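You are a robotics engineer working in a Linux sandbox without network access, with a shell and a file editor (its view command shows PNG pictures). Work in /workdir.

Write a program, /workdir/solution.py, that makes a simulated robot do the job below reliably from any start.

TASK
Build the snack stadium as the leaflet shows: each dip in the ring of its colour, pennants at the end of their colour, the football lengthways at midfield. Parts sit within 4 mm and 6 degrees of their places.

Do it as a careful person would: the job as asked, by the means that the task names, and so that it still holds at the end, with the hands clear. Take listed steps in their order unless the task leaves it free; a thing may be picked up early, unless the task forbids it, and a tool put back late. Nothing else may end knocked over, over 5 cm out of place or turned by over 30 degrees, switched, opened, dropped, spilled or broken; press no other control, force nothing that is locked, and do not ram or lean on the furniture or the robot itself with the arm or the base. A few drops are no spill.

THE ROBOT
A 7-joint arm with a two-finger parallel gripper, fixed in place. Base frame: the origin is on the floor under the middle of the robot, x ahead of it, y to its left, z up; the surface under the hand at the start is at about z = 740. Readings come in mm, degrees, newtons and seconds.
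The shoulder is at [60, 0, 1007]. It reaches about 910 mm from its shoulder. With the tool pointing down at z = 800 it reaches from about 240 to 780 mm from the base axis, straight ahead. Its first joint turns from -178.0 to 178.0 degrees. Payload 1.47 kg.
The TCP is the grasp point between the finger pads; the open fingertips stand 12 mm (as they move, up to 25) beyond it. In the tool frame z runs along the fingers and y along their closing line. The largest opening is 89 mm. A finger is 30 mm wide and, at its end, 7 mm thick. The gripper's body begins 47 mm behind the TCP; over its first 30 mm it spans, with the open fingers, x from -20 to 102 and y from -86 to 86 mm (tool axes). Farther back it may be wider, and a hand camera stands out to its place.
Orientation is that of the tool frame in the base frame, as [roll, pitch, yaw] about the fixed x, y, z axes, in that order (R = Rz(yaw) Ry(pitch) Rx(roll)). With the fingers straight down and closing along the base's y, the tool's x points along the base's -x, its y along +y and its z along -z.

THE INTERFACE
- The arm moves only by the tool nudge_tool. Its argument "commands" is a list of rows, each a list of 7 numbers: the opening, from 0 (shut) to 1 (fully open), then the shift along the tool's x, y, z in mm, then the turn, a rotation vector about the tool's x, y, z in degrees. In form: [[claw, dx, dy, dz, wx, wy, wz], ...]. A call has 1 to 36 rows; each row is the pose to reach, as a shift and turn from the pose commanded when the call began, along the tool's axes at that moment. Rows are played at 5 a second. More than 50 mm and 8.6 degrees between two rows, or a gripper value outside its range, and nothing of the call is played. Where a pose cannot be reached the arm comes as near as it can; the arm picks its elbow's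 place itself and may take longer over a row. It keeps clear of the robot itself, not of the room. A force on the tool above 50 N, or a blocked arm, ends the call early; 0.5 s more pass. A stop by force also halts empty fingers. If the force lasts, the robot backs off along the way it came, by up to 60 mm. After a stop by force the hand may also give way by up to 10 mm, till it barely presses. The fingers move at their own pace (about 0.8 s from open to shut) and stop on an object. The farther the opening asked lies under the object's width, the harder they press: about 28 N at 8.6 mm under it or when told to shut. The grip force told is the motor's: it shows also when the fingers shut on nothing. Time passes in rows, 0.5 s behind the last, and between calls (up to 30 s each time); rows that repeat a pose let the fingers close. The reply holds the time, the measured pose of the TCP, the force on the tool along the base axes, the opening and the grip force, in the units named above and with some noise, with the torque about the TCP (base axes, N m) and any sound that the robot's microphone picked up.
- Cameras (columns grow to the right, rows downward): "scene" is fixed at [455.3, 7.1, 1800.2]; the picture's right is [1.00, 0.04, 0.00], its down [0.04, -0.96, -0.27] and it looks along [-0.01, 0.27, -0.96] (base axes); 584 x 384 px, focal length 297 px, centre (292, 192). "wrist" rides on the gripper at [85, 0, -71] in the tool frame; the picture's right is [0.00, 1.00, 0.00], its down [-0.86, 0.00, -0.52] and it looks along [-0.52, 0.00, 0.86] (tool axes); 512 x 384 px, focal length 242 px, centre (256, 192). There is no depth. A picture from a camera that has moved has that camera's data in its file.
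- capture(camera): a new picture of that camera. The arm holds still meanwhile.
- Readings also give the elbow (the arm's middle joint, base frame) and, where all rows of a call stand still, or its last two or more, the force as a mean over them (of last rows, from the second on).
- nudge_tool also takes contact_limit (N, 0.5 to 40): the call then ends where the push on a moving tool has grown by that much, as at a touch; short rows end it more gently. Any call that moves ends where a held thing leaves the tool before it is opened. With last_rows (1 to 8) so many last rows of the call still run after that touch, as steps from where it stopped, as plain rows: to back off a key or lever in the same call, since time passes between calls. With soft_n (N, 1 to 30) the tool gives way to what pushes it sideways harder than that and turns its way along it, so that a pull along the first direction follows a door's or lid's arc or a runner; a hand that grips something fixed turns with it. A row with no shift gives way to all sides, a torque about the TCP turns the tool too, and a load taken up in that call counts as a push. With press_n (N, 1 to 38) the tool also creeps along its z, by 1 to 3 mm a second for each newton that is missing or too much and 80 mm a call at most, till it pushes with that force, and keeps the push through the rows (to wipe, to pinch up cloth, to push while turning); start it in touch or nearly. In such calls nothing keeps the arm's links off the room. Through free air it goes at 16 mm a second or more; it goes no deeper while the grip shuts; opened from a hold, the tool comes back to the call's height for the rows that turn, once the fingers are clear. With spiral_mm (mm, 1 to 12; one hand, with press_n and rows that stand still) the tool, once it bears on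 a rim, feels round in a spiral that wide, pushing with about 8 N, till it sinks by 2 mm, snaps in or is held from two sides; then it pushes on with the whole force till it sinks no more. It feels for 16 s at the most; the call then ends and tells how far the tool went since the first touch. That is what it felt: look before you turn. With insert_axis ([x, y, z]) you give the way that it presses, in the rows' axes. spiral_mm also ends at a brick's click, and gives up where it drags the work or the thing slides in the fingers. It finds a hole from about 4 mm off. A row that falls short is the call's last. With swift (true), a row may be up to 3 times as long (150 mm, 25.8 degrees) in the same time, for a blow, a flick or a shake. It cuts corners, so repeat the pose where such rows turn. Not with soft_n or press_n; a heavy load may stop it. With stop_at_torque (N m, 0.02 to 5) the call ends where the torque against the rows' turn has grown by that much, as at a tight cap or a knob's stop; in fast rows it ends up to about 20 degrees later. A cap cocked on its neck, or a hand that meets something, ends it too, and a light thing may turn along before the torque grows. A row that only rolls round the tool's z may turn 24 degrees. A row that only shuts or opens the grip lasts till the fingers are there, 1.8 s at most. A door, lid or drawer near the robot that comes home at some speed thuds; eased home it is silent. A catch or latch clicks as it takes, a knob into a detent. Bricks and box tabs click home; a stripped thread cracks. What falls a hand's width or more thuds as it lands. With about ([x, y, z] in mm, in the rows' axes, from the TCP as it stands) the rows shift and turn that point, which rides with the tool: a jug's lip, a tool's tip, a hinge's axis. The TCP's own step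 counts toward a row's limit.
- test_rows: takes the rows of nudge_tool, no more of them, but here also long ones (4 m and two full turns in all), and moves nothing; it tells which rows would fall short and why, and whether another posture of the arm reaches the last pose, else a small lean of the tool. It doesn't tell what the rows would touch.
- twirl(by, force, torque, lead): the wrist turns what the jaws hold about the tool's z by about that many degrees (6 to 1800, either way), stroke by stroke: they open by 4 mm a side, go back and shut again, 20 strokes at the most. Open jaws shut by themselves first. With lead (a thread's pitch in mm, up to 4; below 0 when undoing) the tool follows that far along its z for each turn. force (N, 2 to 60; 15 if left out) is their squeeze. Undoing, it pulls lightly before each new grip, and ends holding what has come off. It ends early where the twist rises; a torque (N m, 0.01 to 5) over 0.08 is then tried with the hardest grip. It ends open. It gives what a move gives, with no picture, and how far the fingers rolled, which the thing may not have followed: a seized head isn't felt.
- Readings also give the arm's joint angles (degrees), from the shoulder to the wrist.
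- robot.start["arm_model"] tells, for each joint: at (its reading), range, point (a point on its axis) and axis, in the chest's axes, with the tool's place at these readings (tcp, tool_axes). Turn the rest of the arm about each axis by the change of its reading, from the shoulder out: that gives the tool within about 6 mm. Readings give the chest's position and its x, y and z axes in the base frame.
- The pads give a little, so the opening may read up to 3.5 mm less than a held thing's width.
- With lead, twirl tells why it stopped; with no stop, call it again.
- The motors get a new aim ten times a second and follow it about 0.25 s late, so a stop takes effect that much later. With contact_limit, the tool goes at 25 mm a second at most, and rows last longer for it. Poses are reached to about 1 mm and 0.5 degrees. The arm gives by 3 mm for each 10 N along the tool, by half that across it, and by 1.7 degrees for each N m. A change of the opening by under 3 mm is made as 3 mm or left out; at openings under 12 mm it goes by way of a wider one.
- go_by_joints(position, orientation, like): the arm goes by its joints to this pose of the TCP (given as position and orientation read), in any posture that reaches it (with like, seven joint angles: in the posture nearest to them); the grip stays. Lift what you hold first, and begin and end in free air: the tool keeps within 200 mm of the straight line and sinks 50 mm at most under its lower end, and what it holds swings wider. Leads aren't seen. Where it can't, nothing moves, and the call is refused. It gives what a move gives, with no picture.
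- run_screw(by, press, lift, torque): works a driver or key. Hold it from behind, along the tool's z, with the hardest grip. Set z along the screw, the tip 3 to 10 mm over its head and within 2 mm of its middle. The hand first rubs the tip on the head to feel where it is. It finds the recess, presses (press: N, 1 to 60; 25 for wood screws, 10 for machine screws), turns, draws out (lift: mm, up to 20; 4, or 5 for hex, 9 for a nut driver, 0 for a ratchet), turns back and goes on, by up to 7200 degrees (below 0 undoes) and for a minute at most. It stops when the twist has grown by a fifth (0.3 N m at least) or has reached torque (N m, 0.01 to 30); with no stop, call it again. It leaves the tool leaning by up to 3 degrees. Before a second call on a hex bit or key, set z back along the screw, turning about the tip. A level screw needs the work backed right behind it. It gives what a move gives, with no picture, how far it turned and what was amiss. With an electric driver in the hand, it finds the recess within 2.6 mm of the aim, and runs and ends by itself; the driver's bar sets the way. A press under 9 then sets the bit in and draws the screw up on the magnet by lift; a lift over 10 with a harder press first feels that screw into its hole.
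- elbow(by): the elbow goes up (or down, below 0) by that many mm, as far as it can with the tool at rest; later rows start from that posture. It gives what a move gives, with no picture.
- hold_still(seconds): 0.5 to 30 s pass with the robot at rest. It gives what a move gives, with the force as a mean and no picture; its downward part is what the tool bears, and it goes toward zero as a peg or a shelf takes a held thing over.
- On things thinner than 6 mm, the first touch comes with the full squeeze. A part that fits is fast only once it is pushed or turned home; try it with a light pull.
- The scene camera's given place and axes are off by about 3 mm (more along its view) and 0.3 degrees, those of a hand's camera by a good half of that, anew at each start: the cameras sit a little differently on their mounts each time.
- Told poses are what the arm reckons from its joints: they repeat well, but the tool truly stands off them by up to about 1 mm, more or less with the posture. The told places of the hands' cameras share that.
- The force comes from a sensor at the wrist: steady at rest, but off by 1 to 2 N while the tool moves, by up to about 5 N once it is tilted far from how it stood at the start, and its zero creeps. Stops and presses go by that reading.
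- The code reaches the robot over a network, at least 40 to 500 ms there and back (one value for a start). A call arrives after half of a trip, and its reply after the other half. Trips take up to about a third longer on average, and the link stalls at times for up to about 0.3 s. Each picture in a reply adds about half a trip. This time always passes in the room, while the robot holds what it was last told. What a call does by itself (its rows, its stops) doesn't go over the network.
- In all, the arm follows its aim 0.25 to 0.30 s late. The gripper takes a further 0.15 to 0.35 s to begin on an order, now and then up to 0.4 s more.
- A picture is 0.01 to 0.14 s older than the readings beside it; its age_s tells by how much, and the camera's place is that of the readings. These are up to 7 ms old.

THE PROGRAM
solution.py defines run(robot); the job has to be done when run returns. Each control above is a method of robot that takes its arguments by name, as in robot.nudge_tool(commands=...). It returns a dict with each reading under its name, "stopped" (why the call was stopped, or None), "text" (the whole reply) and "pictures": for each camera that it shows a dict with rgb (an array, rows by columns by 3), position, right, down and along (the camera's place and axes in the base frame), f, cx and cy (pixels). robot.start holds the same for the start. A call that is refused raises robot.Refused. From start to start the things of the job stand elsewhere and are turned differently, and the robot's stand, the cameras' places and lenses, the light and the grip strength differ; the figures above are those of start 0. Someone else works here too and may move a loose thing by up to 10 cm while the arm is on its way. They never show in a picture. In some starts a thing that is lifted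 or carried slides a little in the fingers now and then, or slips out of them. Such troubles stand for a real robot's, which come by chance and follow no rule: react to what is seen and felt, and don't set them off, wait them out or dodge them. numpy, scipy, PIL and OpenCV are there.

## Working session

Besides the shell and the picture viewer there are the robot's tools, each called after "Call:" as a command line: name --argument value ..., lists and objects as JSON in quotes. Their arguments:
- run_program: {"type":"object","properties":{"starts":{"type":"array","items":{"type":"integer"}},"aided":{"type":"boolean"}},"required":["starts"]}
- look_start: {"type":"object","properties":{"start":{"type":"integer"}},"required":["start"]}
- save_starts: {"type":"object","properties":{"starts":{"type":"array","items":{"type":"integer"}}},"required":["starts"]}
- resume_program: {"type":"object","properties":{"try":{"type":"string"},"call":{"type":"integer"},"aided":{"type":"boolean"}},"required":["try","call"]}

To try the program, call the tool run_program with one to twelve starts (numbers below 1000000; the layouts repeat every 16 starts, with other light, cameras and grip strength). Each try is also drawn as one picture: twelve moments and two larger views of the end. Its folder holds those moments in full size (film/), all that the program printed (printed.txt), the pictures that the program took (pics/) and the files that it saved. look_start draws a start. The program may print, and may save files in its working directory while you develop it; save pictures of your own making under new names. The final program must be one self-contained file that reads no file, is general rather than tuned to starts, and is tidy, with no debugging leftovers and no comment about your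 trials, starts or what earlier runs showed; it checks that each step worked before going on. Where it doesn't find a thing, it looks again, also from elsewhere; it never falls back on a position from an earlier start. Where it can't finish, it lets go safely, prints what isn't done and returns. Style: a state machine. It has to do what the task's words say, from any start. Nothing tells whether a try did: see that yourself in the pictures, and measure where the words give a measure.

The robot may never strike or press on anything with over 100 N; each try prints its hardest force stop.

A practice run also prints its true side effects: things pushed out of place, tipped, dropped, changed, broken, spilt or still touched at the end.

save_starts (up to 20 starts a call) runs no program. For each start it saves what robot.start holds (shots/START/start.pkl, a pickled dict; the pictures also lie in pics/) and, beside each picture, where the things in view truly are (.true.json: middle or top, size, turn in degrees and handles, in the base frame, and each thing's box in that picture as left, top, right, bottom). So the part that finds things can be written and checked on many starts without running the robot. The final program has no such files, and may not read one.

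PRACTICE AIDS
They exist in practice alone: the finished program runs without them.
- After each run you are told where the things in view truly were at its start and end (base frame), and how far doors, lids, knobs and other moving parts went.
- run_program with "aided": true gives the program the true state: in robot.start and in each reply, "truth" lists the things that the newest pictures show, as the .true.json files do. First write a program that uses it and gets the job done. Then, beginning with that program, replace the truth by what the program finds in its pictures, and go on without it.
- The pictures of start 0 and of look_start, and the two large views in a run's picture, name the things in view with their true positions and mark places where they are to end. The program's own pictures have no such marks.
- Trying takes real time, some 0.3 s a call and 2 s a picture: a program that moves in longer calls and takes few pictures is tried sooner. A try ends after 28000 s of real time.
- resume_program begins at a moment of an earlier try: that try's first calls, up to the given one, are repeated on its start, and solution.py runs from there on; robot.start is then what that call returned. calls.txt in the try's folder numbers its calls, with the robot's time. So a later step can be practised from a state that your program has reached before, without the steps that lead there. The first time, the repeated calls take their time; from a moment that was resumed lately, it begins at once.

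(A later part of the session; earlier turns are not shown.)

```bash
cd /workdir && sed -n 1,330p src/h_job.py
```

```text
# ---------------------------------------------------------------- the job

OVER_ALL, CARRY_HEIGHT = 128.0, 40.0
ALL_ROUND = ((-100, (-5, 10)), (-45, (55, 42, -5)), (0, (-5, 10, 35)), (45, (55, 42, -5)), (100, (-5, 10)))
FROM_ABOVE = tuple((spin, (20, 35, 0)) for spin in (-100, -35, 35, 100))
MOST_ATTEMPTS = 8
MOST_MISHAPS = 20


class State(Enum):
    SURVEY = auto()
    CALIBRATE = auto()
    LOCATE = auto()
    CHOOSE = auto()
    UNWIND = auto()
    SEARCH = auto()
    EXAMINE = auto()
    APPROACH = auto()
    GRASP = auto()
    CARRY = auto()
    ALIGN = auto()
    INSERT = auto()
    RELEASE = auto()
    VERIFY = auto()
    RECOVER = auto()
    SET_DOWN = auto()
    INSPECT = auto()
    FINISH = auto()
    END = auto()


class Job:
    def __init__(self, robot):
        self.arm = Arm(robot)
        self.slots = leaflet_steps()
        scene = told_camera(robot.start["pictures"]["scene"])
        middle = apply(scene, (0, 0, (NOMINAL_TABLE - scene[2, 3]) / scene[2, 2]))
        self.world = World(self.slots, middle)
        self.plan = self.held = self.source = self.home = None
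        self.surveys = self.searches = self.inspections = self.mishaps = self.tries = 0
        self.calibrated, self.pictures, self.failed_picks, self.lain = False, [], [], []

    def work(self, state=State.SURVEY):
        while state is not State.END:
            try:
                state = getattr(self, state.name.lower())()
            except (Interrupted, self.arm.robot.Refused) as reason:
                print("Interrupted in {}: {}".format(state.name, reason))
                self.mishaps += 1
                if state in (State.APPROACH, State.GRASP):
                    self.failed_picks.append(self.pick_pose())
                state = State.RECOVER if self.mishaps < MOST_MISHAPS else State.FINISH if self.mishaps < MOST_MISHAPS + 3 else State.END
        self.report()

    # ---- helpers

    @property
    def at_home(self):
        return self.home is not None and max(gap(self.arm.aim, self.home)) < 10

    def open_slots(self):
        return [slot for slot in self.slots if not any(thing.slot is slot for thing in self.world.things)]

    def bulk(self):
        """Points on the hand and on what it holds, in the tool frame."""
        points = hand_shape(round(max(self.arm.claw, self.arm.opening))).skin
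        return points if self.held is None else np.r_[points, apply(self.held, self.plan.thing.shape.skin)]

    def terrain(self):
        return self.world.terrain(*([] if self.held is None else [self.plan.thing]))

    def headroom(self):
        """How high over the table to move: low with a load, unless something stands unseen."""
        return OVER_ALL if self.held is None or self.world.lost() else CARRY_HEIGHT

    def margin(self):
        return 8 + (0 if self.held is None else self.plan.thing.kind.sag)

    def above(self, T, terrain):
        """The pose, raised till hand and load are over everything."""
        points = apply(T, self.bulk())
        return raised(T, max(0, terrain.rise(points)[-1] + self.margin(), self.world.table + self.headroom() - points[:, 2].min()))

    def way_to(self, goal, over=None):
        terrain, lowest = self.terrain(), self.world.table + (over or self.headroom())
        return self.arm.route(self.arm.aim, self.above(goal, terrain), terrain, self.bulk(), lowest, self.margin(), 42 if self.held is None else 25)

    def travel(self, goal, over=None):
        self.arm.settle(self.way_to(goal, over))

    def lower(self, goal, touch=5):
        """Go straight to the goal where nothing should be in the way."""
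        if self.arm.play(straight(self.arm.aim, goal, 12), touch):
            raise Interrupted("something is in the way")
        self.arm.settle([goal])

    def view(self, point, spin, tilt, distance):
        """A tool pose from which the wrist camera sees the point clear of the fingers."""
        heading = bearing(point - self.arm.shoulder) + spin
        tool = flat(*point, heading) @ FLIP @ turn("y", tilt)
        return tool @ shift(*-self.arm.told_mount[:3, 3] - distance * unit(np.array([-0.4, 0, 0.92])))

    def look_around(self, point, distance, views=ALL_ROUND):
        """Pictures of the point from those of the views that the arm can take."""
        arm, pictures = self.arm, []
        arm.set_jaws(FULL_OPENING)
        for spin, tilts in sorted(views, reverse=bool(arm.polar(arm.aim)[3] > 0)):
            for tilt in tilts:
                way = self.way_to(self.view(point, spin, tilt, distance))
                if arm.slack(way[-1]) > 5 and arm.wrist_room(way[-1]) > 0 and arm.reaches(way):
                    arm.settle(way)
                    pictures.append(arm.look())
                    break
        return pictures

    def watch(self, picture, point):
        """Check the board and the loose things around the point; what is gone becomes lost."""
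        for thing in self.world.things:
            wanted = thing.at is not None and thing.base is None and thing.kind is not LEAFLET
            if wanted and not (self.held is not None and thing is self.plan.thing):
                near = norm(apply(thing.at, thing.shape.corners)[:, :2] - point[:2], axis=1).min() < 170
                if near and (thing is self.plan.thing or not self.world.unmoved(thing, [picture])):
                    if self.world.confirm(thing, [picture]) is False:
                        thing.lose()

    def pick_pose(self, plan=None):
        plan = plan or self.plan
        return plan.thing.seen @ plan.pick.turned @ plan.grip.tool @ plan.pick.lean

    def options(self, things, slots):
        """Plans in the order in which to try them: a part that has tumbled comes first, and what has been tried late."""
        arm, world = self.arm, self.world

        def cost(plan):
            failed = sum(max(gap(T, self.pick_pose(plan))) < 10 for T in self.failed_picks)
            futile = 0 if plan.rest is None else sum(plan.thing.shape.unlike(T, plan.rest) < 25 for T in self.lain + [plan.thing.at])
            return plan.cost + 3 * plan.slot.attempts + 6 * failed + 10 * futile

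        def ranked(*sources):
            return sorted(chain(*sources), key=cost)

        seats = {thing: [slot for slot in slots if slot.kind is thing.kind] for thing in things}
        for thing in things:
            if thing.tumbled:
                yield from ranked(plans(arm, world, thing, seats[thing]), islice(rightings(arm, world, thing, seats[thing]), 60))[:60]
        upright = [thing for thing in things if not thing.tumbled]
        yield from ranked(*(plans(arm, world, thing, seats[thing]) for thing in upright))[:25]
        for thing in upright:
            yield from ranked(islice(rightings(arm, world, thing, seats[thing]), 30))

    def feasible(self):
        """Whether the hand gets round the part at both ends of the plan, and the arm can follow."""
        arm, world, plan = self.arm, self.world, self.plan
        terrain, shape = world.terrain(plan.thing), plan.thing.shape
        pick, place = self.pick_pose(), self.target() @ plan.grip.tool
        if plan.grip.makeshift or plan.thing.tumbled:
            plan.pick.back = drawn_back(terrain, shape, plan.thing.at, pick, plan.pick.opening)
        if plan.grip.makeshift:
            plan.place.back = drawn_back(terrain, shape, self.target(), place, plan.place.opening)
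        if plan.pick.back is None or plan.place.back is None:
            return False
        hand, lowest = hand_shape(round(plan.pick.opening)).skin, world.table + OVER_ALL
        return arm.reaches(arm.route(arm.aim, pick, terrain, hand, lowest) + arm.route(pick, place, terrain, hand, lowest))

    def built_in(self, kind, point):
        """The part of this kind that sits nearest to the point."""
        placed = [thing for thing in self.world.things if thing.kind is kind and thing.slot]
        return min(placed, key=lambda thing: norm(thing.at[:2, 3] - point[:2]))

    def bearers(self):
        """The parts that are to take the held one."""
        kind, seat = self.plan.slot.kind, self.world.board.at @ self.plan.slot.seat
        if kind in WALLS:
            return [self.built_in(TOWER, apply(seat, (x, 0, 0))) for x in (-130, 130)]
        if kind is SCOREBOARD:
            return [self.built_in(LONG_WALL, seat[:3, 3])]
        return [self.built_in(TOWER, seat[:3, 3])] if kind in PENNANTS.values() else []

    def target(self):
        """Where the held part is to end, going by where its bearers really stand."""
        if self.plan.rest is not None:
            return self.plan.rest @ self.plan.place.turned
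        kind, seat = self.plan.slot.kind, self.world.board.at @ self.plan.slot.seat
        bearers = [inv(seat) @ thing.at for thing in self.bearers()]
        if kind in WALLS:
            a, b = (min(apply(T, circle(11, TOWER_HEIGHT, n=4)), key=lambda p: abs(p[0])) for T in bearers)
            seat = seat @ flat(*(a + b)[:2] / 2, 0, bearing(b - a))
        elif kind is SCOREBOARD:
            seat = seat @ shift(0, apply(bearers[0], (0, 0, WALL_HEIGHT))[1], 0)
        elif bearers:
            seat = seat @ shift(*apply(bearers[0], (0, 0, TOWER_HEIGHT))[:2], 0)
        return seat @ self.plan.place.turned

    def place_pose(self, height=0.0):
        return raised(self.target(), height) @ inv(self.held)

    def misplacement(self, thing, slot):
        """How far (mm, degrees) the thing's middle is from where it should be."""
        seat, middle = self.world.board.at @ slot.seat, thing.shape.middle
        turns = thing.kind.turns if thing.kind.period else [turn("z", bearing((inv(seat) @ thing.at)[:3, 0]))]
        return min((gap(seat @ turned @ middle, thing.at @ middle) for turned in turns), key=lambda errors: errors[1])

    def book(self, thing):
        """Count the thing as built in if it sits in an open seat."""
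        for slot in self.open_slots():
            distance, angle = self.misplacement(thing, slot)
            if slot.kind is thing.kind and distance < thing.kind.tolerance and angle < 4:
                thing.put(thing.at, self.world.board)
                thing.slot = slot

    def gripping(self):
        return abs(self.arm.opening - self.plan.grip.width) < 3 + 1.5 * self.plan.grip.makeshift

    def check_grip(self):
        if not self.gripping():
            raise Interrupted("the {} is not in the hand".format(self.plan.thing.kind.name))

    def measure_held(self, picture):
        """Correct the part's place in the hand where it has slid or twisted. A wall, seen edge on, shows only a long slide."""
        kind, expected = self.plan.thing.kind, picture.tool @ self.held
        if kind in WALLS:
            frame = pose(apply(picture.tool, PADS), expected[:3, :3])
            found = fit(kind.shape, expected, [picture], (0.3, 1, 15, 0.1, 0.1, 1), frame=frame, reaches=(3, 2, 1.5, 1.5, 1, 1))
            slide = (inv(expected) @ found.at)[2, 3]
            if slide < -13 and not self.plan.grip.makeshift:
                self.held = self.held @ shift(0, 0, slide + 3)
        elif self.tries == 0:
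            highest = (7 if kind in DIPS.values() else 1) - (self.plan.grip.tool @ self.held)[2, 3]
            frame, sunk = shift(*expected[:3, 3]), seek(kind.shape, expected, [picture], raised(scatter(z=15), highest - 15))
            kept, slid = (fit(kind.shape, start, [picture], (0.4, 0.4, z, 0.2, 0.2, kind.wobble), frame=frame, reaches=(2.5, 1.5, 1.5))
                          for start, z in ((expected, 0.4), (sunk, 1.5)))
            has_slid = slid.support > max(kept.support + 0.08, 0.35) and abs(slid.at[2, 3] - expected[2, 3]) > 2.5
            step = untwist(inv(expected) @ (slid if has_slid else kept).at)
            self.held = self.held @ flat(0, 0, step[2] * has_slid, step[5] * (abs(step[5]) > 1.5))
        if self.plan.grip.makeshift or self.tries and kind not in WALLS:
            kept, found = (fit(kind.shape, picture.tool @ self.held, [picture], spread, frame=picture.tool @ shift(*PADS))
                           for spread in ((0.1,) * 6, (1.5, 0.4, 1.5, 1, 5, 1)))
            self.held = inv(picture.tool) @ found.at if found.support > max(0.5, kept.support + 0.03) else self.held
        self.plan.thing.put(picture.tool @ self.held)

    def feel_for_floor(self):
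        """Bring the fingertips as low beside a thin part as what it lies on allows."""
        arm = self.arm
        arm.set_jaws(self.plan.grip.width + 5)
        arm.play(straight(arm.aim, raised(arm.aim, -5), 1.5) + [raised(arm.aim, -5)] * 2, touch=2.5)
        arm.play([raised(arm.aim, 1.6)] * 3)

    def give_up_part(self):
        """Turn the plan into one that returns the held part to where it was taken from."""
        plan = self.plan
        plan.rest, plan.place, self.tries = self.source @ inv(plan.pick.turned), plan.pick, 0
        return State.CARRY

    # ---- states

    def survey(self):
        """Look the whole table over, from other places each time, for whatever is lost."""
        arm, world = self.arm, self.world
        self.surveys += 1
        offset = (0, 9, -9)[self.surveys % 3 - 1]
        side = np.sign(arm.polar(arm.aim)[0] - bearing(world.middle - arm.shoulder))
        stations = [(450, 33, 415, a) for a in (40, 13, -13, -40)] + [(640, 33, 415, a) for a in (-46, -23)]
        stations += [(805, 62, 525, -12), (640, 33, 415, 0), (805, 62, 525, 12), (640, 33, 415, 23), (640, 33, 415, 46)]
        arm.set_jaws(FULL_OPENING)
        self.pictures = []
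        for radius, tilt, distance, azimuth in stations:
            spot = flat(*arm.shoulder[:2], world.table, bearing(world.middle - arm.shoulder) + side * azimuth + offset)
            self.travel(self.view(apply(spot, (radius, 0, 0)), 0, tilt, distance), over=275)
            self.pictures.append(arm.look())
        if self.calibrated:
            return State.LOCATE
        world.find([thing for thing in world.lost() if thing.kind in (BOARD, LEAFLET)], self.pictures, world.middle, 600)
        if world.board.at is not None:
            return State.CALIBRATE
        return State.SURVEY if self.surveys < 4 else State.FINISH

    def calibrate(self):
        """Learn the wrist camera's true mount and the table's plane from views of the board."""
        arm, world = self.arm, self.world
        pictures, fits = [], []
        for spin, tilt, distance in ((-130, 0, 255), (-45, 22, 225), (45, 0, 255), (130, 22, 225), (0, 10, 225)):
            self.travel(self.view(apply(world.board.at, (0, 0, DECK)), spin, tilt, distance))
            pictures.append(arm.look())
            rough, _ = world.measure(world.board, world.board.at, pictures[-1:], (5, 5, 5, 1, 1, 2))
            fits.append(world.measure(world.board, rough.at, pictures[-1:], (5, 5, 5, 1, 1, 2))[0])
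            if fits[-1].support < 0.5:
                world.board.lose()
                return State.SURVEY if self.surveys < 4 else State.FINISH
        arm.mount, world.ground = calibrate(pictures, fits)
        world.board.put(world.ground)
        self.pictures += pictures
        for picture in self.pictures:
            picture.camera = picture.camera @ arm.mount
        self.calibrated = True
        return State.LOCATE

    def locate(self):
        """Find in the survey's pictures whatever is lost."""
        world = self.world
        for thing in world.things:
            if thing.at is not None and thing.base is None and world.confirm(thing, self.pictures) is False:
                thing.lose()
        world.find(world.lost(), self.pictures, world.middle, 600)
        for thing in world.lost():
            thing.misses += 1
            if thing.kind.grips and world.board.at is not None and (self.lain or thing.misses > 2):
                found = world.hunt(thing, self.pictures, world.middle, 250)
                if found is not None:
                    thing.put(found, unsure=True)
        if any(thing.misses < 3 for thing in world.lost()):
            return State.SURVEY
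        return State.FINISH if world.board.at is None else State.CHOOSE

    def search(self):
        """Look for a lost thing around where it was, standing or lying, and then everywhere."""
        world = self.world
        self.searches += 1
        thing = next(thing for thing in world.lost() if thing.last_seen is not None)
        point = np.r_[thing.centre[:2], world.table]
        pictures = self.look_around(point, 330)
        before, thing.last_seen = thing.last_seen, None
        world.find(world.lost(), pictures, point, 150 + norm(thing.shape.corners, axis=1).max())
        for spread in (70, 170) if thing.kind.grips else ():
            found = world.hunt(thing, pictures, point, spread, before if thing.at is None else thing.at)
            if found is not None:
                thing.put(found, unsure=True)
                break
        return State.SURVEY if thing.at is None else State.CHOOSE

    def examine(self):
```

```bash
cd /workdir && sed -n 331,630p src/h_job.py; cat dev/harness.py; cat tmp/stop3.py
```

```text
        """Look closely, also at its ends, how a part lies that was found again or put down by the way."""
        world = self.world
        thing = next(thing for thing in world.things if thing.unsure)
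        views, heading = list(ALL_ROUND), bearing(thing.at[:3, 2]) - bearing(thing.centre - self.arm.shoulder)
        for spin in (wrap(heading), wrap(heading + 180)) if thing.tumbled and thing.kind is TOWER else ():
            views.append((spin, (-20, -8)) if abs(spin) < 110 else (wrap(spin + 180), (64, 52)))
        pictures = self.look_around(thing.centre, 300 if thing.kind in WALLS else 240, views)
        found, _ = world.measure(thing, thing.at, pictures, (2, 2, 2, 0.3, 0.3, 3))
        seated = found.support > 0.65 and any(self.misplacement(thing, slot)[0] < 8 for slot in self.slots if slot.kind is thing.kind)
        at = found.at if seated else world.hunt(thing, pictures, thing.centre, 25, thing.at)
        if at is None:
            thing.lose()
        else:
            thing.put(at)
            self.book(thing)
        return State.CHOOSE

    def choose(self):
        """Take the next open seat of the leaflet's first unfinished step, and a part and grip for it."""
        world = self.world
        if self.arm.wound and not self.at_home:
            return State.UNWIND
        if any(thing.unsure for thing in world.things):
            return State.EXAMINE
        if any(thing.last_seen is not None for thing in world.lost()):
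            return State.SEARCH if self.searches < 20 else State.FINISH
        waiting = self.open_slots()
        if not waiting:
            return State.INSPECT
        slots = [slot for slot in waiting if slot.step == waiting[0].step and slot.attempts < MOST_ATTEMPTS]
        things = [thing for thing in world.things
                  if thing.at is not None and thing.slot is None and any(slot.kind is thing.kind for slot in slots)]
        for self.plan in self.options(things, slots):
            if self.feasible():
                return State.APPROACH
        if any(thing.kind is slot.kind and thing.misses < 5 for thing in world.lost() for slot in slots):
            return State.SURVEY
        return State.FINISH if self.at_home else State.UNWIND

    def unwind(self):
        """Bring the arm into its plain posture, high over the table, from where it reaches the most."""
        arm = self.arm
        self.home = arm.unpolar(np.r_[arm.polar(arm.aim)[0], 400, self.world.table + 340, 0, 0, 0])
        with suppress(Interrupted):
            arm.play(self.way_to(self.home, over=220))
        arm.straighten(self.home)
        return State.CHOOSE

    def approach(self):
        """Come down around the part in stages, and look at each whether all is still as it was."""
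        arm, world, plan = self.arm, self.world, self.plan
        arm.claw, back = plan.pick.opening, shift(0, 0, -plan.pick.back)
        top = apply(plan.thing.at, plan.thing.shape.corners)[:, 2].max()
        low = top + 15 - apply(self.pick_pose() @ back, self.bulk())[:, 2].min()
        self.travel(self.pick_pose() @ back)
        if level(arm.aim) and arm.joints[5] < 10:
            raise Interrupted("the wrist would hang too low")
        for stage in [(low, back)] + [(0, back)] * bool(plan.pick.back) + [(0, np.eye(4)), None]:
            self.watch(arm.look(), plan.thing.at[:3, 3])
            if any(thing.last_seen is not None for thing in world.lost()):
                return self.withdraw()
            if stage is not None:
                if crowding(world.terrain(plan.thing), raised(self.pick_pose(), 0.5), plan.grip, plan.pick.opening) == np.inf:
                    plan.slot.attempts += 0.25
                    return self.withdraw()
                self.lower(raised(self.pick_pose(), stage[0]) @ stage[1])
        distance, angle = gap(arm.at, self.pick_pose())
        if distance > 4 or angle > 5:
            plan.slot.attempts += 0.25
            return self.withdraw()
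        return State.GRASP

    def withdraw(self):
        """Draw the open hand back out of a pick that it can't rise from."""
        depth = self.plan.pick.back + (inv(self.pick_pose()) @ self.arm.aim)[2, 3]
        if self.plan.pick.back and 1 < depth and gap(self.arm.aim, self.pick_pose())[0] < self.plan.pick.back:
            self.arm.settle(straight(self.arm.aim, self.arm.aim @ shift(0, 0, -depth), 12))
        return State.CHOOSE

    def grasp(self):
        arm, plan = self.arm, self.plan
        plan.slot.attempts += 0.5 if plan.grip.makeshift else 1
        self.source = plan.thing.at @ plan.pick.turned
        self.lain.append(plan.thing.at)
        if plan.thing.kind in WALLS and plan.grip.width > 50:
            self.feel_for_floor()
        offset = apply(inv(arm.at), apply(self.source, plan.grip.tool[:3, 3]))
        self.held = shift(offset[0], 0, offset[2]) @ inv(plan.grip.tool)
        arm.set_jaws(max(0, plan.grip.width - plan.thing.kind.squeeze))
        self.check_grip()
        self.tries = 0
        offset = (inv(self.target()) @ self.source)[:3, 3]
        seated = plan.rest is None and norm(offset[:2]) < 3 and offset[2] < plan.thing.kind.entry - 3
        if seated and plan.thing.kind in (GOAL, TOWER, *WALLS):
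            return State.INSERT
        if arm.play(straight(arm.aim, raised(arm.aim, 30), 10), touch=5):
            self.failed_picks.append(self.pick_pose())
            self.give_up_part()
            return State.SET_DOWN
        self.check_grip()
        return State.CARRY

    def carry(self):
        self.travel(self.place_pose())
        self.check_grip()
        return State.ALIGN if self.plan.rest is None else State.SET_DOWN

    def align(self):
        """Measure part and seat in one picture, first from high up and then from just over the seat."""
        arm, world, kind = self.arm, self.world, self.plan.thing.kind
        for height in (kind.entry + (30 if kind in WALLS else 12), None):
            picture = arm.look()
            self.measure_held(picture)
            if world.confirm(world.board, [picture]) is False:
                return self.give_up_part()
            for thing in self.bearers():
                world.confirm(thing, [picture])
            if height is not None:
                self.lower(self.place_pose(height))
                self.check_grip()
        return State.INSERT

    def start_wall(self):
        """Feed the end under the camera into its slot, push it home there, and tip the other end into its own.

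        An end that lands on its tower shows in the torque, and the wall's place in the hand is corrected by it.
        """
        arm, kind, seat = self.arm, self.plan.thing.kind, self.target()
        half = kind.shape.corners[:, 0].max()

        def tool(near, far, along, end=1, sway=0.0):
            pitch, yaw = np.degrees(np.array([far - near, end * sway]) / (2 * half))
            wall = seat @ shift(along, sway / 2, kind.entry + (near + far) / 2) @ turn("z", yaw) @ turn("y", pitch)
            return wall @ inv(self.held)

        stages = [((16, 30, -2), (-6, 8, -2), 1), ((-6, 8, 0.5), (-6, -6, 1.1), -1), ((-6, -6, 0.3), (-14, -14, 0.3), -1)]
        arm.settle(straight(arm.aim, tool(*stages[0][0]), 5))
        free = np.r_[arm.force, arm.torque]
        sways = min(1 + 0.3 * self.tries, 2.2) * np.sin(np.arange(26) * np.pi / 3) * (np.arange(26) < 18)
        for start, goal, end in stages:
            way = [tool(*place, end, sway) for place, sway in zip(np.linspace(start, goal, len(sways)), sways)]
            jammed = arm.play(straight(arm.aim, way[0], 1) + way + way[-1:], touch=7)
            force, torque = (np.r_[arm.force, arm.torque] - free).reshape(2, 3) @ seat[:3, :3]
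            if jammed:
                self.held = self.held @ shift(2, 0, 0)
                return False
            if abs(torque[1]) > 0.2 and force[2] > 1.3:
                end = -np.sign(torque[1])
                corner, pads = apply(inv(seat) @ arm.at @ self.held, (end * half, 0, 0)), apply(inv(self.held), PADS)
                pivot = np.degrees((corner[2] - kind.entry + 0.5) / (corner[0] - pads[0]))
                self.held = self.held @ about(pads, turn("y", pivot)) @ shift(2.5 * end, 0, 0)
                return False
        return True

    def height_over(self, seat):
        return (self.arm.at @ self.held - seat)[2, 3]

    def entered(self, seat, depth):
        """Whether the held part is over the seat and lower than depth."""
        x, y, z = (inv(seat) @ self.arm.at @ self.held)[:3, 3]
        return z < depth and np.hypot(x, y) < 8

    def feel_in(self, seat, entry):
        """Set the part down lightly on spots ever farther round the aim, till it sinks in. An early touch shows that it has slid."""
        arm = self.arm
        heading = bearing(np.cross(UP, arm.aim[:3, 1]))
        for k in [0, *range(6 * self.tries - 5, 6 * self.tries + 1)]:
            spot = apply(turn("z", heading), apply(turn("z", 137.5 * k), (np.sqrt(k), 0, 0)) * (1.1, 0.75, 0))
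            lifted = raised(arm.aim, max(0, entry + 6 - self.height_over(seat)))
            arm.settle(straight(arm.aim, lifted, 5) + straight(lifted, shift(*spot) @ raised(seat, entry + 6) @ inv(self.held), 5))
            arm.press(6, 2)
            self.check_grip()
            if self.height_over(seat) < entry - 4:
                return self.entered(seat, entry)
            if self.height_over(seat) > entry + 1.5:
                self.held = inv(arm.at) @ raised(arm.at @ self.held, entry - self.height_over(seat))
        return False

    def press_home(self, seat):
        for newtons in (8, 12, 18):
            self.arm.press(newtons, 1.5 + max(0, self.height_over(seat)) / 14)
            self.check_grip()
            if self.height_over(seat) < 3:
                break
        self.arm.press(3, 1.6)

    def insert(self):
        """Put the part into its seat; where it won't go in, lift it and aim anew."""
        arm, kind, seat = self.arm, self.plan.thing.kind, self.target()
        self.tries += 1
        if kind.entry < 10:
            arm.play(straight(arm.aim, self.place_pose(-2), 6), kind.press)
            arm.rest()
            self.check_grip()
        elif self.entered(seat, kind.entry) or (self.start_wall() if kind in WALLS else self.feel_in(seat, kind.entry)):
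            self.press_home(seat)
        if self.entered(seat, np.clip(kind.entry - 5, 2.5, 24)):
            return State.RELEASE
        if arm.play(straight(arm.aim, raised(arm.aim, kind.entry + 22 - self.height_over(seat)), 8), touch=5 + arm.force[2].clip(0)):
            return State.RELEASE
        return State.ALIGN if self.tries < 5 else self.give_up_part()

    def let_go(self):
        """Open the hand and draw it up clear of the part."""
        arm, thing, stance = self.arm, self.plan.thing, self.plan.place
        thing.put(arm.at @ self.held, unsure=True)
        self.held = None
        arm.set_jaws(stance.opening)
        top, clear = apply(thing.at, thing.shape.corners)[:, 2].max(), arm.aim @ shift(0, 0, -stance.back)
        arm.settle(straight(arm.aim, clear, 10) + straight(clear, raised(clear, max(0, top + 30 - apply(clear, self.bulk())[:, 2].min())), 15))

    def release(self):
        self.let_go()
        return State.VERIFY

    def verify(self):
        """Look whether the part stands where it should, or else where it was let go; if not, it remains to be examined."""
        world, thing = self.world, self.plan.thing
        picture = self.arm.look()
        world.confirm(world.board, [picture])
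        found, paint = world.measure(thing, self.target(), [picture], (2, 2, 0.5, 0.3, 0.3, 3))
        if found.support < 0.7:
            other = world.measure(thing, thing.at, [picture], (2, 2, 2, 0.3, 0.3, 3))
            found, paint = other if other[0].support > found.support + 0.15 else (found, paint)
        if found.support > (0.75 if thing.kind in WALLS or paint < 0.25 else 0.6):
            thing.put(found.at, world.board)
            self.book(thing)
        return State.CHOOSE

    def set_down(self):
        """Lower the held part onto its resting place till it is borne."""
        arm, rest = self.arm, self.target()
        for height in (35, 10):
            self.measure_held(arm.look())
            if self.height_over(rest) > height and arm.play(straight(arm.aim, self.place_pose(height), 12) + [self.place_pose(height)] * 3, 4):
                break
        else:
            arm.play(straight(arm.aim, self.place_pose(-5), 3), 2.5)
        if self.height_over(rest) > 5 and rest[2, 2] > 0.99:
            self.press_home(rest)
        self.let_go()
        return State.CHOOSE

    def recover(self):
        """Back away upward, and carry on with the part if it is still in the hand."""
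        arm = self.arm
        arm.rest()
        if self.held is not None and not self.gripping():
            self.plan.thing.put(arm.at @ self.held)
            self.plan.thing.lose()
            self.held = None
            arm.set_jaws(self.plan.pick.opening)
        if self.held is None and self.plan is not None and self.plan.thing.seen is not None:
            self.withdraw()
        arm.settle(straight(arm.aim, self.above(arm.aim, self.terrain()), 15))
        if self.held is None:
            return State.CHOOSE
        self.tries += 1
        return State.CARRY if self.tries < 3 else self.give_up_part()

    def inspect(self):
        """Look the finished stadium over from all sides; a part that seems out of place is examined and done again."""
        world = self.world
        self.inspections += 1
        pictures = self.look_around(apply(world.board.at, (0, 0, DECK)), 330, FROM_ABOVE)
        for picture in pictures:
            world.anchor(picture)
        for thing in world.things:
            if thing.slot:
                found, _ = world.measure(thing, thing.at, pictures, (2, 2, 1, 0.3, 0.3, 3))
                thing.put(found.at, world.board)
                distance, angle = self.misplacement(thing, thing.slot)
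                if found.count > 40 and found.support < 0.55 or distance > 1.4 * thing.kind.tolerance or angle > 5.5:
                    thing.slot, thing.unsure = None, True
        return State.CHOOSE if self.open_slots() and self.inspections < 3 else State.FINISH

    def finish(self):
        """Put down what is still in the hand, and lift the hand clear."""
        arm = self.arm
        if self.held is not None:
            lowest = apply(arm.aim, self.bulk())[:, 2].min()
            arm.play(straight(arm.aim, raised(arm.aim, self.world.table - lowest), 6), 3)
            self.let_go()
        arm.settle(straight(arm.aim, self.above(arm.aim, self.terrain())))
        return State.END

    def report(self):
        for slot in self.open_slots():
            print("Not done:", slot)
        if not self.open_slots():
            print("The snack stadium is built.")


def run(robot):
    Job(robot).work()
# ---- development harness
import pickle as _pk, time as _tm, traceback as _tb
np.set_printoptions(precision=2, suppress=True, linewidth=200)
_LOG=[]; _ST={'state':'','job':None,'t':0}; _out=open('debug.txt','w')
def _p(*a): print('%6.1f'%_ST['t'],*a,file=_out,flush=True)
class _R:
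    def __init__(s,r): s.r=r; s.start=r.start; s.Refused=r.Refused; s.n=0
    def __getattr__(s,name):
        def call(**kw):
            a=getattr(s.r,name)(**kw); s.n+=1; _ST['t']=a.get('time',_ST['t']); j=_ST['job']
            if name=='capture':
                c=a['pictures'][kw['camera']]
                _LOG.append(dict(kind='pic',n=s.n,t=_ST['t'],state=_ST['state'],shot=dict(c,rgb=cv2.imencode('.png',c['rgb'])[1]),truth=a.get('truth'),pos=j.arm.at[:3,3],opening=j.arm.opening,mount=j.arm.mount,told=j.arm.told_mount,held=j.held,table=j.world.table,
                    cur=j.world.things.index(j.plan.thing) if j.plan else None,things=[(t.kind.name,t.at,t.slot is not None) for t in j.world.things]))
                _p('   pic',len(_LOG)-1,'call',s.n)
            elif name=='test_rows':
                if a.get('would fall short'): _p('   test:',a['text'][:200])
            elif name=='nudge_tool':
                extra=[l for l in a['text'].split('\n') if l.split(':')[0] not in('time','position','orientation','ft_force','ft_torque','opening','grasp_force','joint angles','elbow','chest position','chest axes','mean force',"joints allow a turn about the tool's z of")]
                if _ST['state'] in('insert','grasp','release','set_down') or extra:
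                    e=''
                    if j.held is not None and _ST['state'] in('insert','set_down'):
                        T=pose(a['position'],Rotation.from_euler('xyz',a['orientation'],degrees=True).as_matrix()); e=untwist(inv(j.target())@T@j.held)
                        e=str(e)+' F%s M%s'%(j.target()[:3,:3].T@a['ft_force'],j.target()[:3,:3].T@a['ft_torque'])
                    else: e='z%.1f F%s M%s'%(a['position'][2],a['ft_force'],a['ft_torque'])
                    _p('   c%d'%s.n,len(kw['commands']),''.join(k[:2]+str(round(v,1)) for k,v in kw.items() if k not in('commands','insert_axis')),e,'w%.1f g%.0f'%(a['opening'],a['grasp_force']),' | '.join(extra).replace('the force on the tool changed by as much as was asked; the commanded pose now lies on the row\'s line, as far along as the tool got','TOUCH')[:250])
            return a
        return call
import copy as _cp, os as _os
_SN={}
def _snap(j,name):
    W=j.world; pl=j.plan; ix=W.things.index
    if j.arm.robot.n not in _SN or name not in('finish',): _SN[j.arm.robot.n]=dict(state=name,aim=j.arm.aim,claw=j.arm.claw,mount=j.arm.mount,told=j.arm.told_mount,shoulder=j.arm.shoulder,ground=W.ground,middle=W.middle,
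      things=[(None if t.base is None else ix(t.base),t.local,t.last_seen,None if t.slot is None else j.slots.index(t.slot)) for t in W.things],
      plan=None if pl is None else (ix(pl.thing),j.slots.index(pl.slot),(pl.grip.tool,pl.grip.width,pl.grip.cost),vars(pl.pick),vars(pl.place),pl.grip.makeshift,pl.rest),unsure=[t.unsure for t in W.things],footprints=W.footprints,held=j.held,source=j.source,calibrated=j.calibrated,rack=[T for _,T in W.rack])
def _restore(robot,d):
    st=dict(robot.start); st.update(d['start']); robot=_R(robot); robot.start=dict(d['start'],**{k:v for k,v in robot.start.items() if k not in('pictures','arm_model')}); robot.n=d['n']
    j=Job(robot); W=j.world; j.arm.aim,j.arm.claw,j.arm.mount,j.arm.told_mount,j.arm.shoulder=d['aim'],d['claw'],d['mount'],d['told'],d['shoulder']; W.ground,W.middle=d['ground'],d['middle']
    for t,(b,l,s,k) in zip(W.things,d['things']): t.base,t.local,t.last_seen,t.slot=None if b is None else W.things[b],l,s,None if k is None else j.slots[k]
    if d['plan']: a,b,g,p,q,m,r=(*d['plan'],False,None)[:7]; j.plan=Plan(0,W.things[a],j.slots[b],Grip(*g,m),Stance(**p),Stance(**q),r)
    for t,u in zip(W.things,d.get('unsure',[])): t.unsure=u
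    W.footprints=d.get('footprints') or d['feet']
    W.rack=[(RACK_BAY,T) for T in d.get('rack',[])]; j.held,j.source,j.calibrated,j.surveys=d['held'],d['source'],d['calibrated'],1; _ST['job']=j
    return j
_STOP=lambda j,name: False
def _wrap(name):
    f=getattr(Job,name)
    def g(self):
        _snap(self,name)
        if _STOP(self,name): return State.END
        _ST['state']=name; _ST['job']=self; t0=_tm.process_time(); _p(name.upper(),'call',self.arm.robot.n,*([np.round(self.arm.joints).astype(int)] if name in('choose','unwind','release') else [])); r=f(self); pl=self.plan
        if name=='choose' and r is State.APPROACH:
            _p('  ',pl.slot,'cost %.1f grip %.1f pick %.1f place %.1f open %d/%d'%(pl.cost,pl.grip.cost,pl.pick.cost,pl.place.cost,pl.pick.opening,pl.place.opening),'at',pl.grip.tool[:3,3],'w',round(pl.grip.width),'REST %s u%s'%(pl.rest[:3,3].round(),pl.rest[:3,2]) if pl.rest is not None else '','back',pl.pick.back,pl.place.back,'pick',self.arm.polar(self.pick_pose()).round(),'place',self.arm.polar(self.target()@pl.grip.tool).round(),'cpu %.1f'%(_tm.process_time()-t0))
        if name in('survey','search','locate'): _p('   lost',[t.kind.name for t in self.world.lost()],'cpu %.1f'%(_tm.process_time()-t0))
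        if name=='calibrate': _p('   mount',untwist(self.arm.mount),'table',self.world.table)
        if name=='verify' and pl.thing.at is not None: _p('   placed',pl.thing.kind.name,untwist(inv(self.world.board.at@pl.slot.seat@pl.place.turned)@pl.thing.at),'OK' if pl.thing.slot else 'BAD')
        if name=='inspect':
            for t in self.world.things:
                if t.slot: _p('   final',t.kind.name,np.round(self.misplacement(t,t.slot),1))
        return r
    setattr(Job,name,g)
for _s in State:
    if _s is not State.END: _wrap(_s.name.lower())
_measure=World.measure
def _m(self,thing,start,*a,**k):
    f,p=_measure(self,thing,start,*a,**k); j=_ST['job']
    if _ST['state'] not in('survey','locate') and (f.count>=25 and f.support<.45 or _ST['state'] in('verify','align','inspect','search') or j.plan and thing is j.plan.thing): _p('     fit',thing.kind.name,'s%.2f p%.2f n%d'%(f.support,p,f.count),untwist(inv(start)@f.at))
    return f,p
World.measure=_m
_mh=Job.measure_held
def _h(self,picture):
    k=self.plan.thing.kind; h=self.held; r=_mh(self,picture); f=fit(k.shape,picture.tool@h,[picture],(1,.6,1,.2,.5,k.wobble),frame=picture.tool,reaches=(3,2,1.5,1.5)); _p('     held s%.2f n%d'%(f.support,f.count),untwist(inv(picture.tool)@f.at@inv(h)),'SLID %s'%untwist(inv(h)@self.held) if max(gap(h,self.held))>.01 else ''); return r
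Job.measure_held=_h
_hunt=World.hunt
def _hu(self,thing,pictures,point,spread,guess=None):
    t0=_tm.process_time(); T=_hunt(self,thing,pictures,point,spread,guess)
    _p('     hunt',thing.kind.name,spread,'pics',len(pictures),None if T is None else '%s u%s marks %s'%((T@thing.shape.middle)[:3,3].round(1),T[:3,2],np.round([mark_match(thing.shape,T@w,pictures,self.bodies(thing)) for w in thing.kind.twins[:2]],2)),'cpu %.0f'%(_tm.process_time()-t0),[(np.round(q['centre'],1).tolist(),q.get('tilt')) for q in (_LOG[-1]['truth'] or []) if T is not None and norm(q['centre']-(T@thing.shape.middle)[:3,3])<25]); return T
World.hunt=_hu
_print=print
def print(*a,**k):
    if 'file' not in k: _p('!!',*a)
    _print(*a,**k)
def run(robot):
    try:
        if '_RESUME' in globals(): j=_restore(robot,_RESUME); _go(j,State[_RESUME['state'].upper()])
        else: Job(_R(robot)).work()
    except Exception: print(_tb.format_exc())
    finally: _pk.dump(_LOG,open('log.pkl','wb')); _pk.dump(_SN,open('snaps.pkl','wb'))
def _go(j,state): j.work(state)
_STOP=lambda j,name: _ST['t']>3600
```

```bash
cd /workdir && cat dev/lib.py dev/replay.py tmp/r2.py tmp/b1.py tmp/sum.py dev/build.py; ls; ls runs* 2>/dev/null | tail -20
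```

```text
import sys,pickle,time; sys.path.insert(0,'dev'); sys.path.insert(0,'tmp')
import build
open('tmp/sol.py','w').write(build.text())
from sol import *
from sv import RUN,load,sheet,crop
np.set_printoptions(precision=2,suppress=True,linewidth=170)
def pic(c,mount=np.eye(4),name=''):
    return Picture(c) if c['rgb'].shape[1]!=512 else Picture(c,mount,c['at'],c['opening'])
def draw(p,bodies,others=(),box=None,k=2,gain=1.3,pad=12,maxs=640):
    uvs=[visible_edges(s,T,p,[b for b in list(bodies)+list(others) if b[1] is not T])[1] for s,T in bodies]; uv=np.concatenate(uvs)
    if box=='auto' and len(uv):
        lo=np.maximum(uv.min(0)-pad,0).astype(int); hi=(uv.max(0)+pad).astype(int); k=min(8,maxs/(hi-lo).max())
    else: lo=np.array([0,0]); hi=np.array(p.image.shape[1::-1])
    im=np.clip(p.image[lo[1]:hi[1],lo[0]:hi[0],::-1]*gain,0,255).astype(np.uint8); im=cv2.resize(im,None,fx=k,fy=k,interpolation=cv2.INTER_CUBIC)
    for u in (uv-lo+.5)*k-.5: cv2.circle(im,tuple(np.round(u).astype(int)),1 if k>1.5 else 0,(255,0,255),-1)
    return im
def dims(make,par,free,views,reaches=(3,2,1.5,1.5,1.2),refit=None):
    """views: list of [pictures, T, others]; refit: spread for the pose of each view"""
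    par=dict(par)
    for reach in reaches:
        s=make(**par); S=[make(**dict(par,**{k:par[k]+1e-3})) for k in free]; H=np.eye(len(free))*.05; g=np.zeros(len(free)); res=[]
        for v in views:
            if len(v)==3: v.append(v[1])
            if refit is not None: v[1]=fit(s,v[1],v[0],refit,v[2],reaches=(reach,),prior=v[3]).at
            T=v[1]; JJ=[];RR=[];WW=[]
            for p in v[0]:
                pts,uv,n=visible_edges(s,T,p,v[2])
                if not len(pts): continue
                e=apply(inv(T),p.eye); P0=apply(T,s.outline(e)[0]); idx=norm(P0[None]-pts[:,None],axis=2).argmin(1)
                o,st=nearest_edges(p,uv,n,reach); cols=[]
                for q in S:
                    P1=apply(T,q.outline(e)[0]); j=idx if len(P1)==len(P0) else None
                    if j is None: raise Exception('count')
                    cols.append(((p.project(P1[j])-uv)*n).sum(1)*1e3)
                if refit is not None:
                    for i in range(6): cols.append(((p.project(apply(T@twist(np.eye(6)[i]*1e-3)@inv(T),pts))-uv)*n).sum(1)*1e3)
                JJ.append(np.array(cols).T); RR.append(o); WW.append(np.clip((st-2)/12,0,1)/(1+(o/(.4*reach))**2)**2); res+=list(o[st>8])
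            if not JJ: continue
            J,r,w=map(np.concatenate,(JJ,RR,WW)); h=J.T@(J*w[:,None]); b=J.T@(w*r); m=len(free)
            if refit is not None:
                K=inv(h[m:,m:]+np.diag(1/np.square(refit))); H+=h[:m,:m]-h[:m,m:]@K@h[m:,:m]; g+=b[:m]
            else: H+=h; g+=b
        d=np.linalg.solve(H,g)*1.3
        for k,x in zip(free,d): par[k]+=x
    print('med %.2f n %d'%(np.median(np.abs(res)),len(res)),' '.join('%s=%.2f(%.2f)'%(k,par[k],x) for k,x in zip(free,np.sqrt(np.diag(inv(H)))*.5)))
    return par
def log(run): return pickle.load(open(f'runs/{run}/log.pkl','rb'))
KINDS={k.name:k for k in [BOARD,LEAFLET,HOLDER,GOAL,FOOTBALL,TOWER,LONG_WALL,SHORT_WALL,SCOREBOARD,*DIPS.values(),*PENNANTS.values()]}
def lpic(e,mount=None):
    shot=dict(e['shot'],rgb=cv2.imdecode(e['shot']['rgb'],1)); tool=told_camera(shot)@inv(e['told'])
    if 'pos' in e: tool[:3,3]=e['pos']
    return Picture(shot,tool@e['told']@(e['mount'] if mount is None else mount),tool,e['opening'])
def lbodies(e): return [(KINDS[n].shape,T) for n,T,_ in e['things'] if T is not None]
class _FakeRobot:
    Refused=Exception
    def __init__(s): s.start=pickle.load(open('shots/0/start.pkl','rb'))
def snaps(run): return pickle.load(open(f'runs/{run}/snaps.pkl','rb'))
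def job(run,n):
    d=snaps(run)[n]; j=Job(_FakeRobot()); W=j.world
    j.arm.aim,j.arm.claw,j.arm.mount,j.arm.told_mount,j.arm.shoulder=d['aim'],d['claw'],d['mount'],d['told'],d['shoulder']; j.arm.at=j.arm.aim; W.ground,W.middle=d['ground'],d['middle']
    for t,(b,l,s,k) in zip(W.things,d['things']): t.base,t.local,t.last_seen,t.slot=None if b is None else W.things[b],l,s,None if k is None else j.slots[k]
    if d['plan']: a,b,g,p,q,m,r=(*d['plan'],False,None)[:7]; j.plan=Plan(0,W.things[a],j.slots[b],Grip(*g,m),Stance(**p),Stance(**q),r)
    W.footprints=d.get('footprints') or feet(run)
    W.rack=[(RACK_BAY,T) for T in d.get('rack',[])]; j.held,j.source=d['held'],d['source']; return j
def feet(run):
    S=snaps(run); d=next(S[n] for n in sorted(S) if S[n]['state']=='choose'); W=World(leaflet_steps(),d['middle'])
    if run[-6:]=='start8' and run[:3]!='026': return feet('026_start8')
    if run[-7:]=='start10' and run[:3]!='026': return feet('026_start10')
    return [apply(s,t.shape.corners[t.shape.corners[:,2]<3] if t.kind not in WALLS else [(0,0,0)]) for t,(b,l,s,k) in zip(W.things,d['things']) if s is not None]
import sys,glob,json; sys.path.insert(0,'dev')
from lib import *
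from PIL import Image
def shots(run):
    out=[]
    for f in sorted(glob.glob(f'runs/{run}/pics/*_wrist.json')):
        c=json.load(open(f)); c['rgb']=np.array(Image.open(f[:-4]+'png').convert('RGB')); out.append(c)
    return out
def begin(run):
    S=shots(run); st=pickle.load(open('shots/0/start.pkl','rb')); j=Job(_FR(st))
    sc=told_camera(json.load(open(f'runs/{run}/pics/000_scene.json'))); middle=apply(sc,(0,0,(NOMINAL_TABLE-sc[2,3])/sc[2,2]))
    W=World(leaflet_steps(),middle); told=j.arm.told_mount
    def P(c,mount=np.eye(4)):
        tool=told_camera(c)@inv(told); return Picture(c,tool@told@mount,tool,89)
    pics=[P(c) for c in S[1:12]]
    W.find([t for t in W.lost() if t.kind in (BOARD,LEAFLET)],pics,W.middle,600)
    cal=[P(c) for c in S[12:17]]; fits=[W.measure(W.board,W.measure(W.board,W.board.at,[p],(5,5,5,1,1,2))[0].at,[p],(5,5,5,1,1,2))[0] for p in cal]
    mount,W.ground=calibrate(cal,fits); W.board.put(W.ground)
    return W,[P(c,mount) for c in S[1:17]],[P(c,mount) for c in S[17:28]]
class _FR:
    Refused=Exception
    def __init__(s,st): s.start=st
if __name__=='__main__':
    W,a,b=begin(sys.argv[1])
    m=World.measure
    def mm(self,thing,start,*k,**kw):
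        f,p=m(self,thing,start,*k,**kw)
        if thing.kind in WALLS: print('   ',thing.kind.name,start[:2,3].round(),round(bearing(start[:3,0])),'->',f.at[:2,3].round(),round(bearing(f.at[:3,0])),'s%.2f p%.2f n%d'%(f.support,p,f.count))
        return f,p
    World.measure=mm
    for pics in (a,b):
        for t in W.things:
            if t.at is not None and t.base is None and W.confirm(t,pics) is False: print('gone',t.kind.name); t.lose()
        W.find(W.lost(),pics,W.middle,600); print([(t.kind.name,None if t.at is None else t.at[:2,3].round()) for t in W.things if t.kind in WALLS or t.at is None])
import sys; sys.path.insert(0,'dev')
from replay import *
run=sys.argv[1]; L=log(run); S=snaps(run); j=job(run,min(k for k in S if S[k]['state']=='choose')); mount=j.arm.mount; print(untwist(mount),j.world.middle,untwist(j.world.ground),untwist(j.world.things[1].at))
W=World(leaflet_steps(),j.world.middle); W.ground=j.world.ground; W.board.put(W.ground); W.things[1].put(j.world.things[1].at)
pics=[lpic(e,mount) for e in L[:16]]
m=World.measure
def mm(self,thing,start,*k,**kw):
    f,p=m(self,thing,start,*k,**kw)
    print('   ',thing.kind.name,start[:2,3].round(),round(bearing(start[:3,0])),'->',f.at[:2,3].round(),round(bearing(f.at[:3,0])),'s%.2f p%.2f n%d'%(f.support,p,f.count)) if f.support>.33 else 0
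    return f,p
World.measure=mm
W.find(W.lost(),pics,W.middle,600); print([t.kind.name for t in W.lost()])
cv2.imwrite('tmp/o.png',np.vstack([np.hstack([draw(p,W.bodies(),k=1,gain=1) for p in pics[k:k+3]]) for k in (0,3)]))
# collect, per start, every candidate that find() measures, with the raw colours of its painted spots
import sys; sys.path.insert(0,'dev')
from replay import *
import sol
runs={}
for r in sorted(glob.glob('runs/0*')):
    r=r[5:]; n=int(r.split('start')[1])
    try: c=open(f'runs/{r}/calls.txt').read().split('\n')
    except Exception: continue
    if int(r[:3])>=20 and len(glob.glob(f'runs/{r}/pics/*_wrist.json'))>17 and len(c)>100 and not 33<=int(r[:3])<=42: runs[n]=r
print(runs,flush=True); out={}
m=World.measure
for n,r in runs.items():
    try: W,a,b=begin(r)
    except Exception as e: print(r,'skip',repr(e)); continue
    rec=[]
    def mm(self,thing,start,pictures,*k,**kw):
        f,p=m(self,thing,start,pictures,*k,**kw); others=self.bodies(thing); cols=[]
        for paint,spots,weight in thing.shape.spots:
            pts=apply(f.at,spots); seen=[]
            for q in pictures:
                uv=q.project(pts); sh=q.inside(uv)&~hidden(pts+UP,q.eye,others+q.fingers,.5)
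                if sh.any(): seen.extend(sample(q.image,uv[None,sh])[0])
            cols.append((paint,weight,np.array(seen,np.float32)))
        rec.append((thing.kind.name,f.at,f.support,p,cols)); return f,p
    World.measure=mm
    W.confirm(W.board,a); W.find(W.lost(),a,W.middle,600); World.measure=m
    out[r]=(rec,[(t.kind.name,t.at) for t in W.things]); print(r,[t.kind.name for t in W.lost()],flush=True)
    pickle.dump(out,open('tmp/b1.pkl','wb'))
import sys,re,glob; sys.path.insert(0,'dev')
from lib import *
# per run: events, true in-hand deviations
for run in sorted(glob.glob('runs/'+sys.argv[1]+'*'),key=lambda r:int(r.split('start')[1])):
    run=run[5:]; T=open(f'runs/{run}/debug.txt').read().split('\n'); print('==',run,T[-2][:60]); cur=''
    for l in T:
        if ' on the board cost' in l: cur=l.split('the ')[1].split(' on')[0]
        if re.search('!! |SLID|BAD|SEARCH|PUT_BACK|SURVEY call [1-9]|REORIENT',l) and 'Not done' not in l and 'is built' not in l or re.search(r'lost \[.+\]',l) and 'board' not in l and len(l)<150: print('  ',cur,'|',re.sub(' +',' ',l)[:130])
    ins=[l for l in T if 'INSERT call' in l]; print('   inserts',len(ins),'spirals',sum('sp4' in l for l in T),'final',max([tuple(map(float,re.findall(r'[\d.]+',l.split('[')[1]))) for l in T if '   final' in l] or [0]))
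    try: L=log(run)
    except Exception: continue
    for i,e in enumerate(L):
        if e['held'] is not None and e['truth']:
            n=e['things'][e['cur']][0]; p=lpic(e); W=p.tool@e['held']; m=(W@KINDS[n].shape.middle)[:3,3]
            c=[t for t in e['truth'] if n.split()[-1] in t['name'] and norm(t['centre']-m)<40]
            if c:
                t=min(c,key=lambda t:norm(t['centre']-m)); d=(t['centre']-m)@p.tool[:3,:3]; tl=np.degrees(np.arccos(W[2,2].clip(-1,1)))
                if norm(d)>3.5 or abs(t.get('tilt',0)-tl)>2.5: print('   true in hand: pic',i,'t',e['t'],n,d.round(1),'tilt',t.get('tilt'),'vs %.1f'%tl)
import glob,sys
def text(upto='z'):
    fs=['src/_head.py']+sorted(f for f in glob.glob('src/[a-z]*.py') if f[4]<=upto)
    return '\n\n\n'.join(open(f).read().strip('\n') for f in fs)+'\n'
if __name__=='__main__':
    t=text()
    for extra in sys.argv[1:]: t+='\n\n'+open(extra).read()
    open('solution.py','w').write(t); compile(t,'solution.py','exec'); print(t.count('\n'),'lines')
dev
pics
runs
shots
solution.py
src
start0
tmp
034_start17
035_start17
036_start17
037_start17
038_start17
039_start17
040_start24
041_start22
042_start23
043_start25
043_start26
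043_start27
043_start28
044_start25
045_start25
045_start29
045_start30
045_start31
045_start32
045_start33
```

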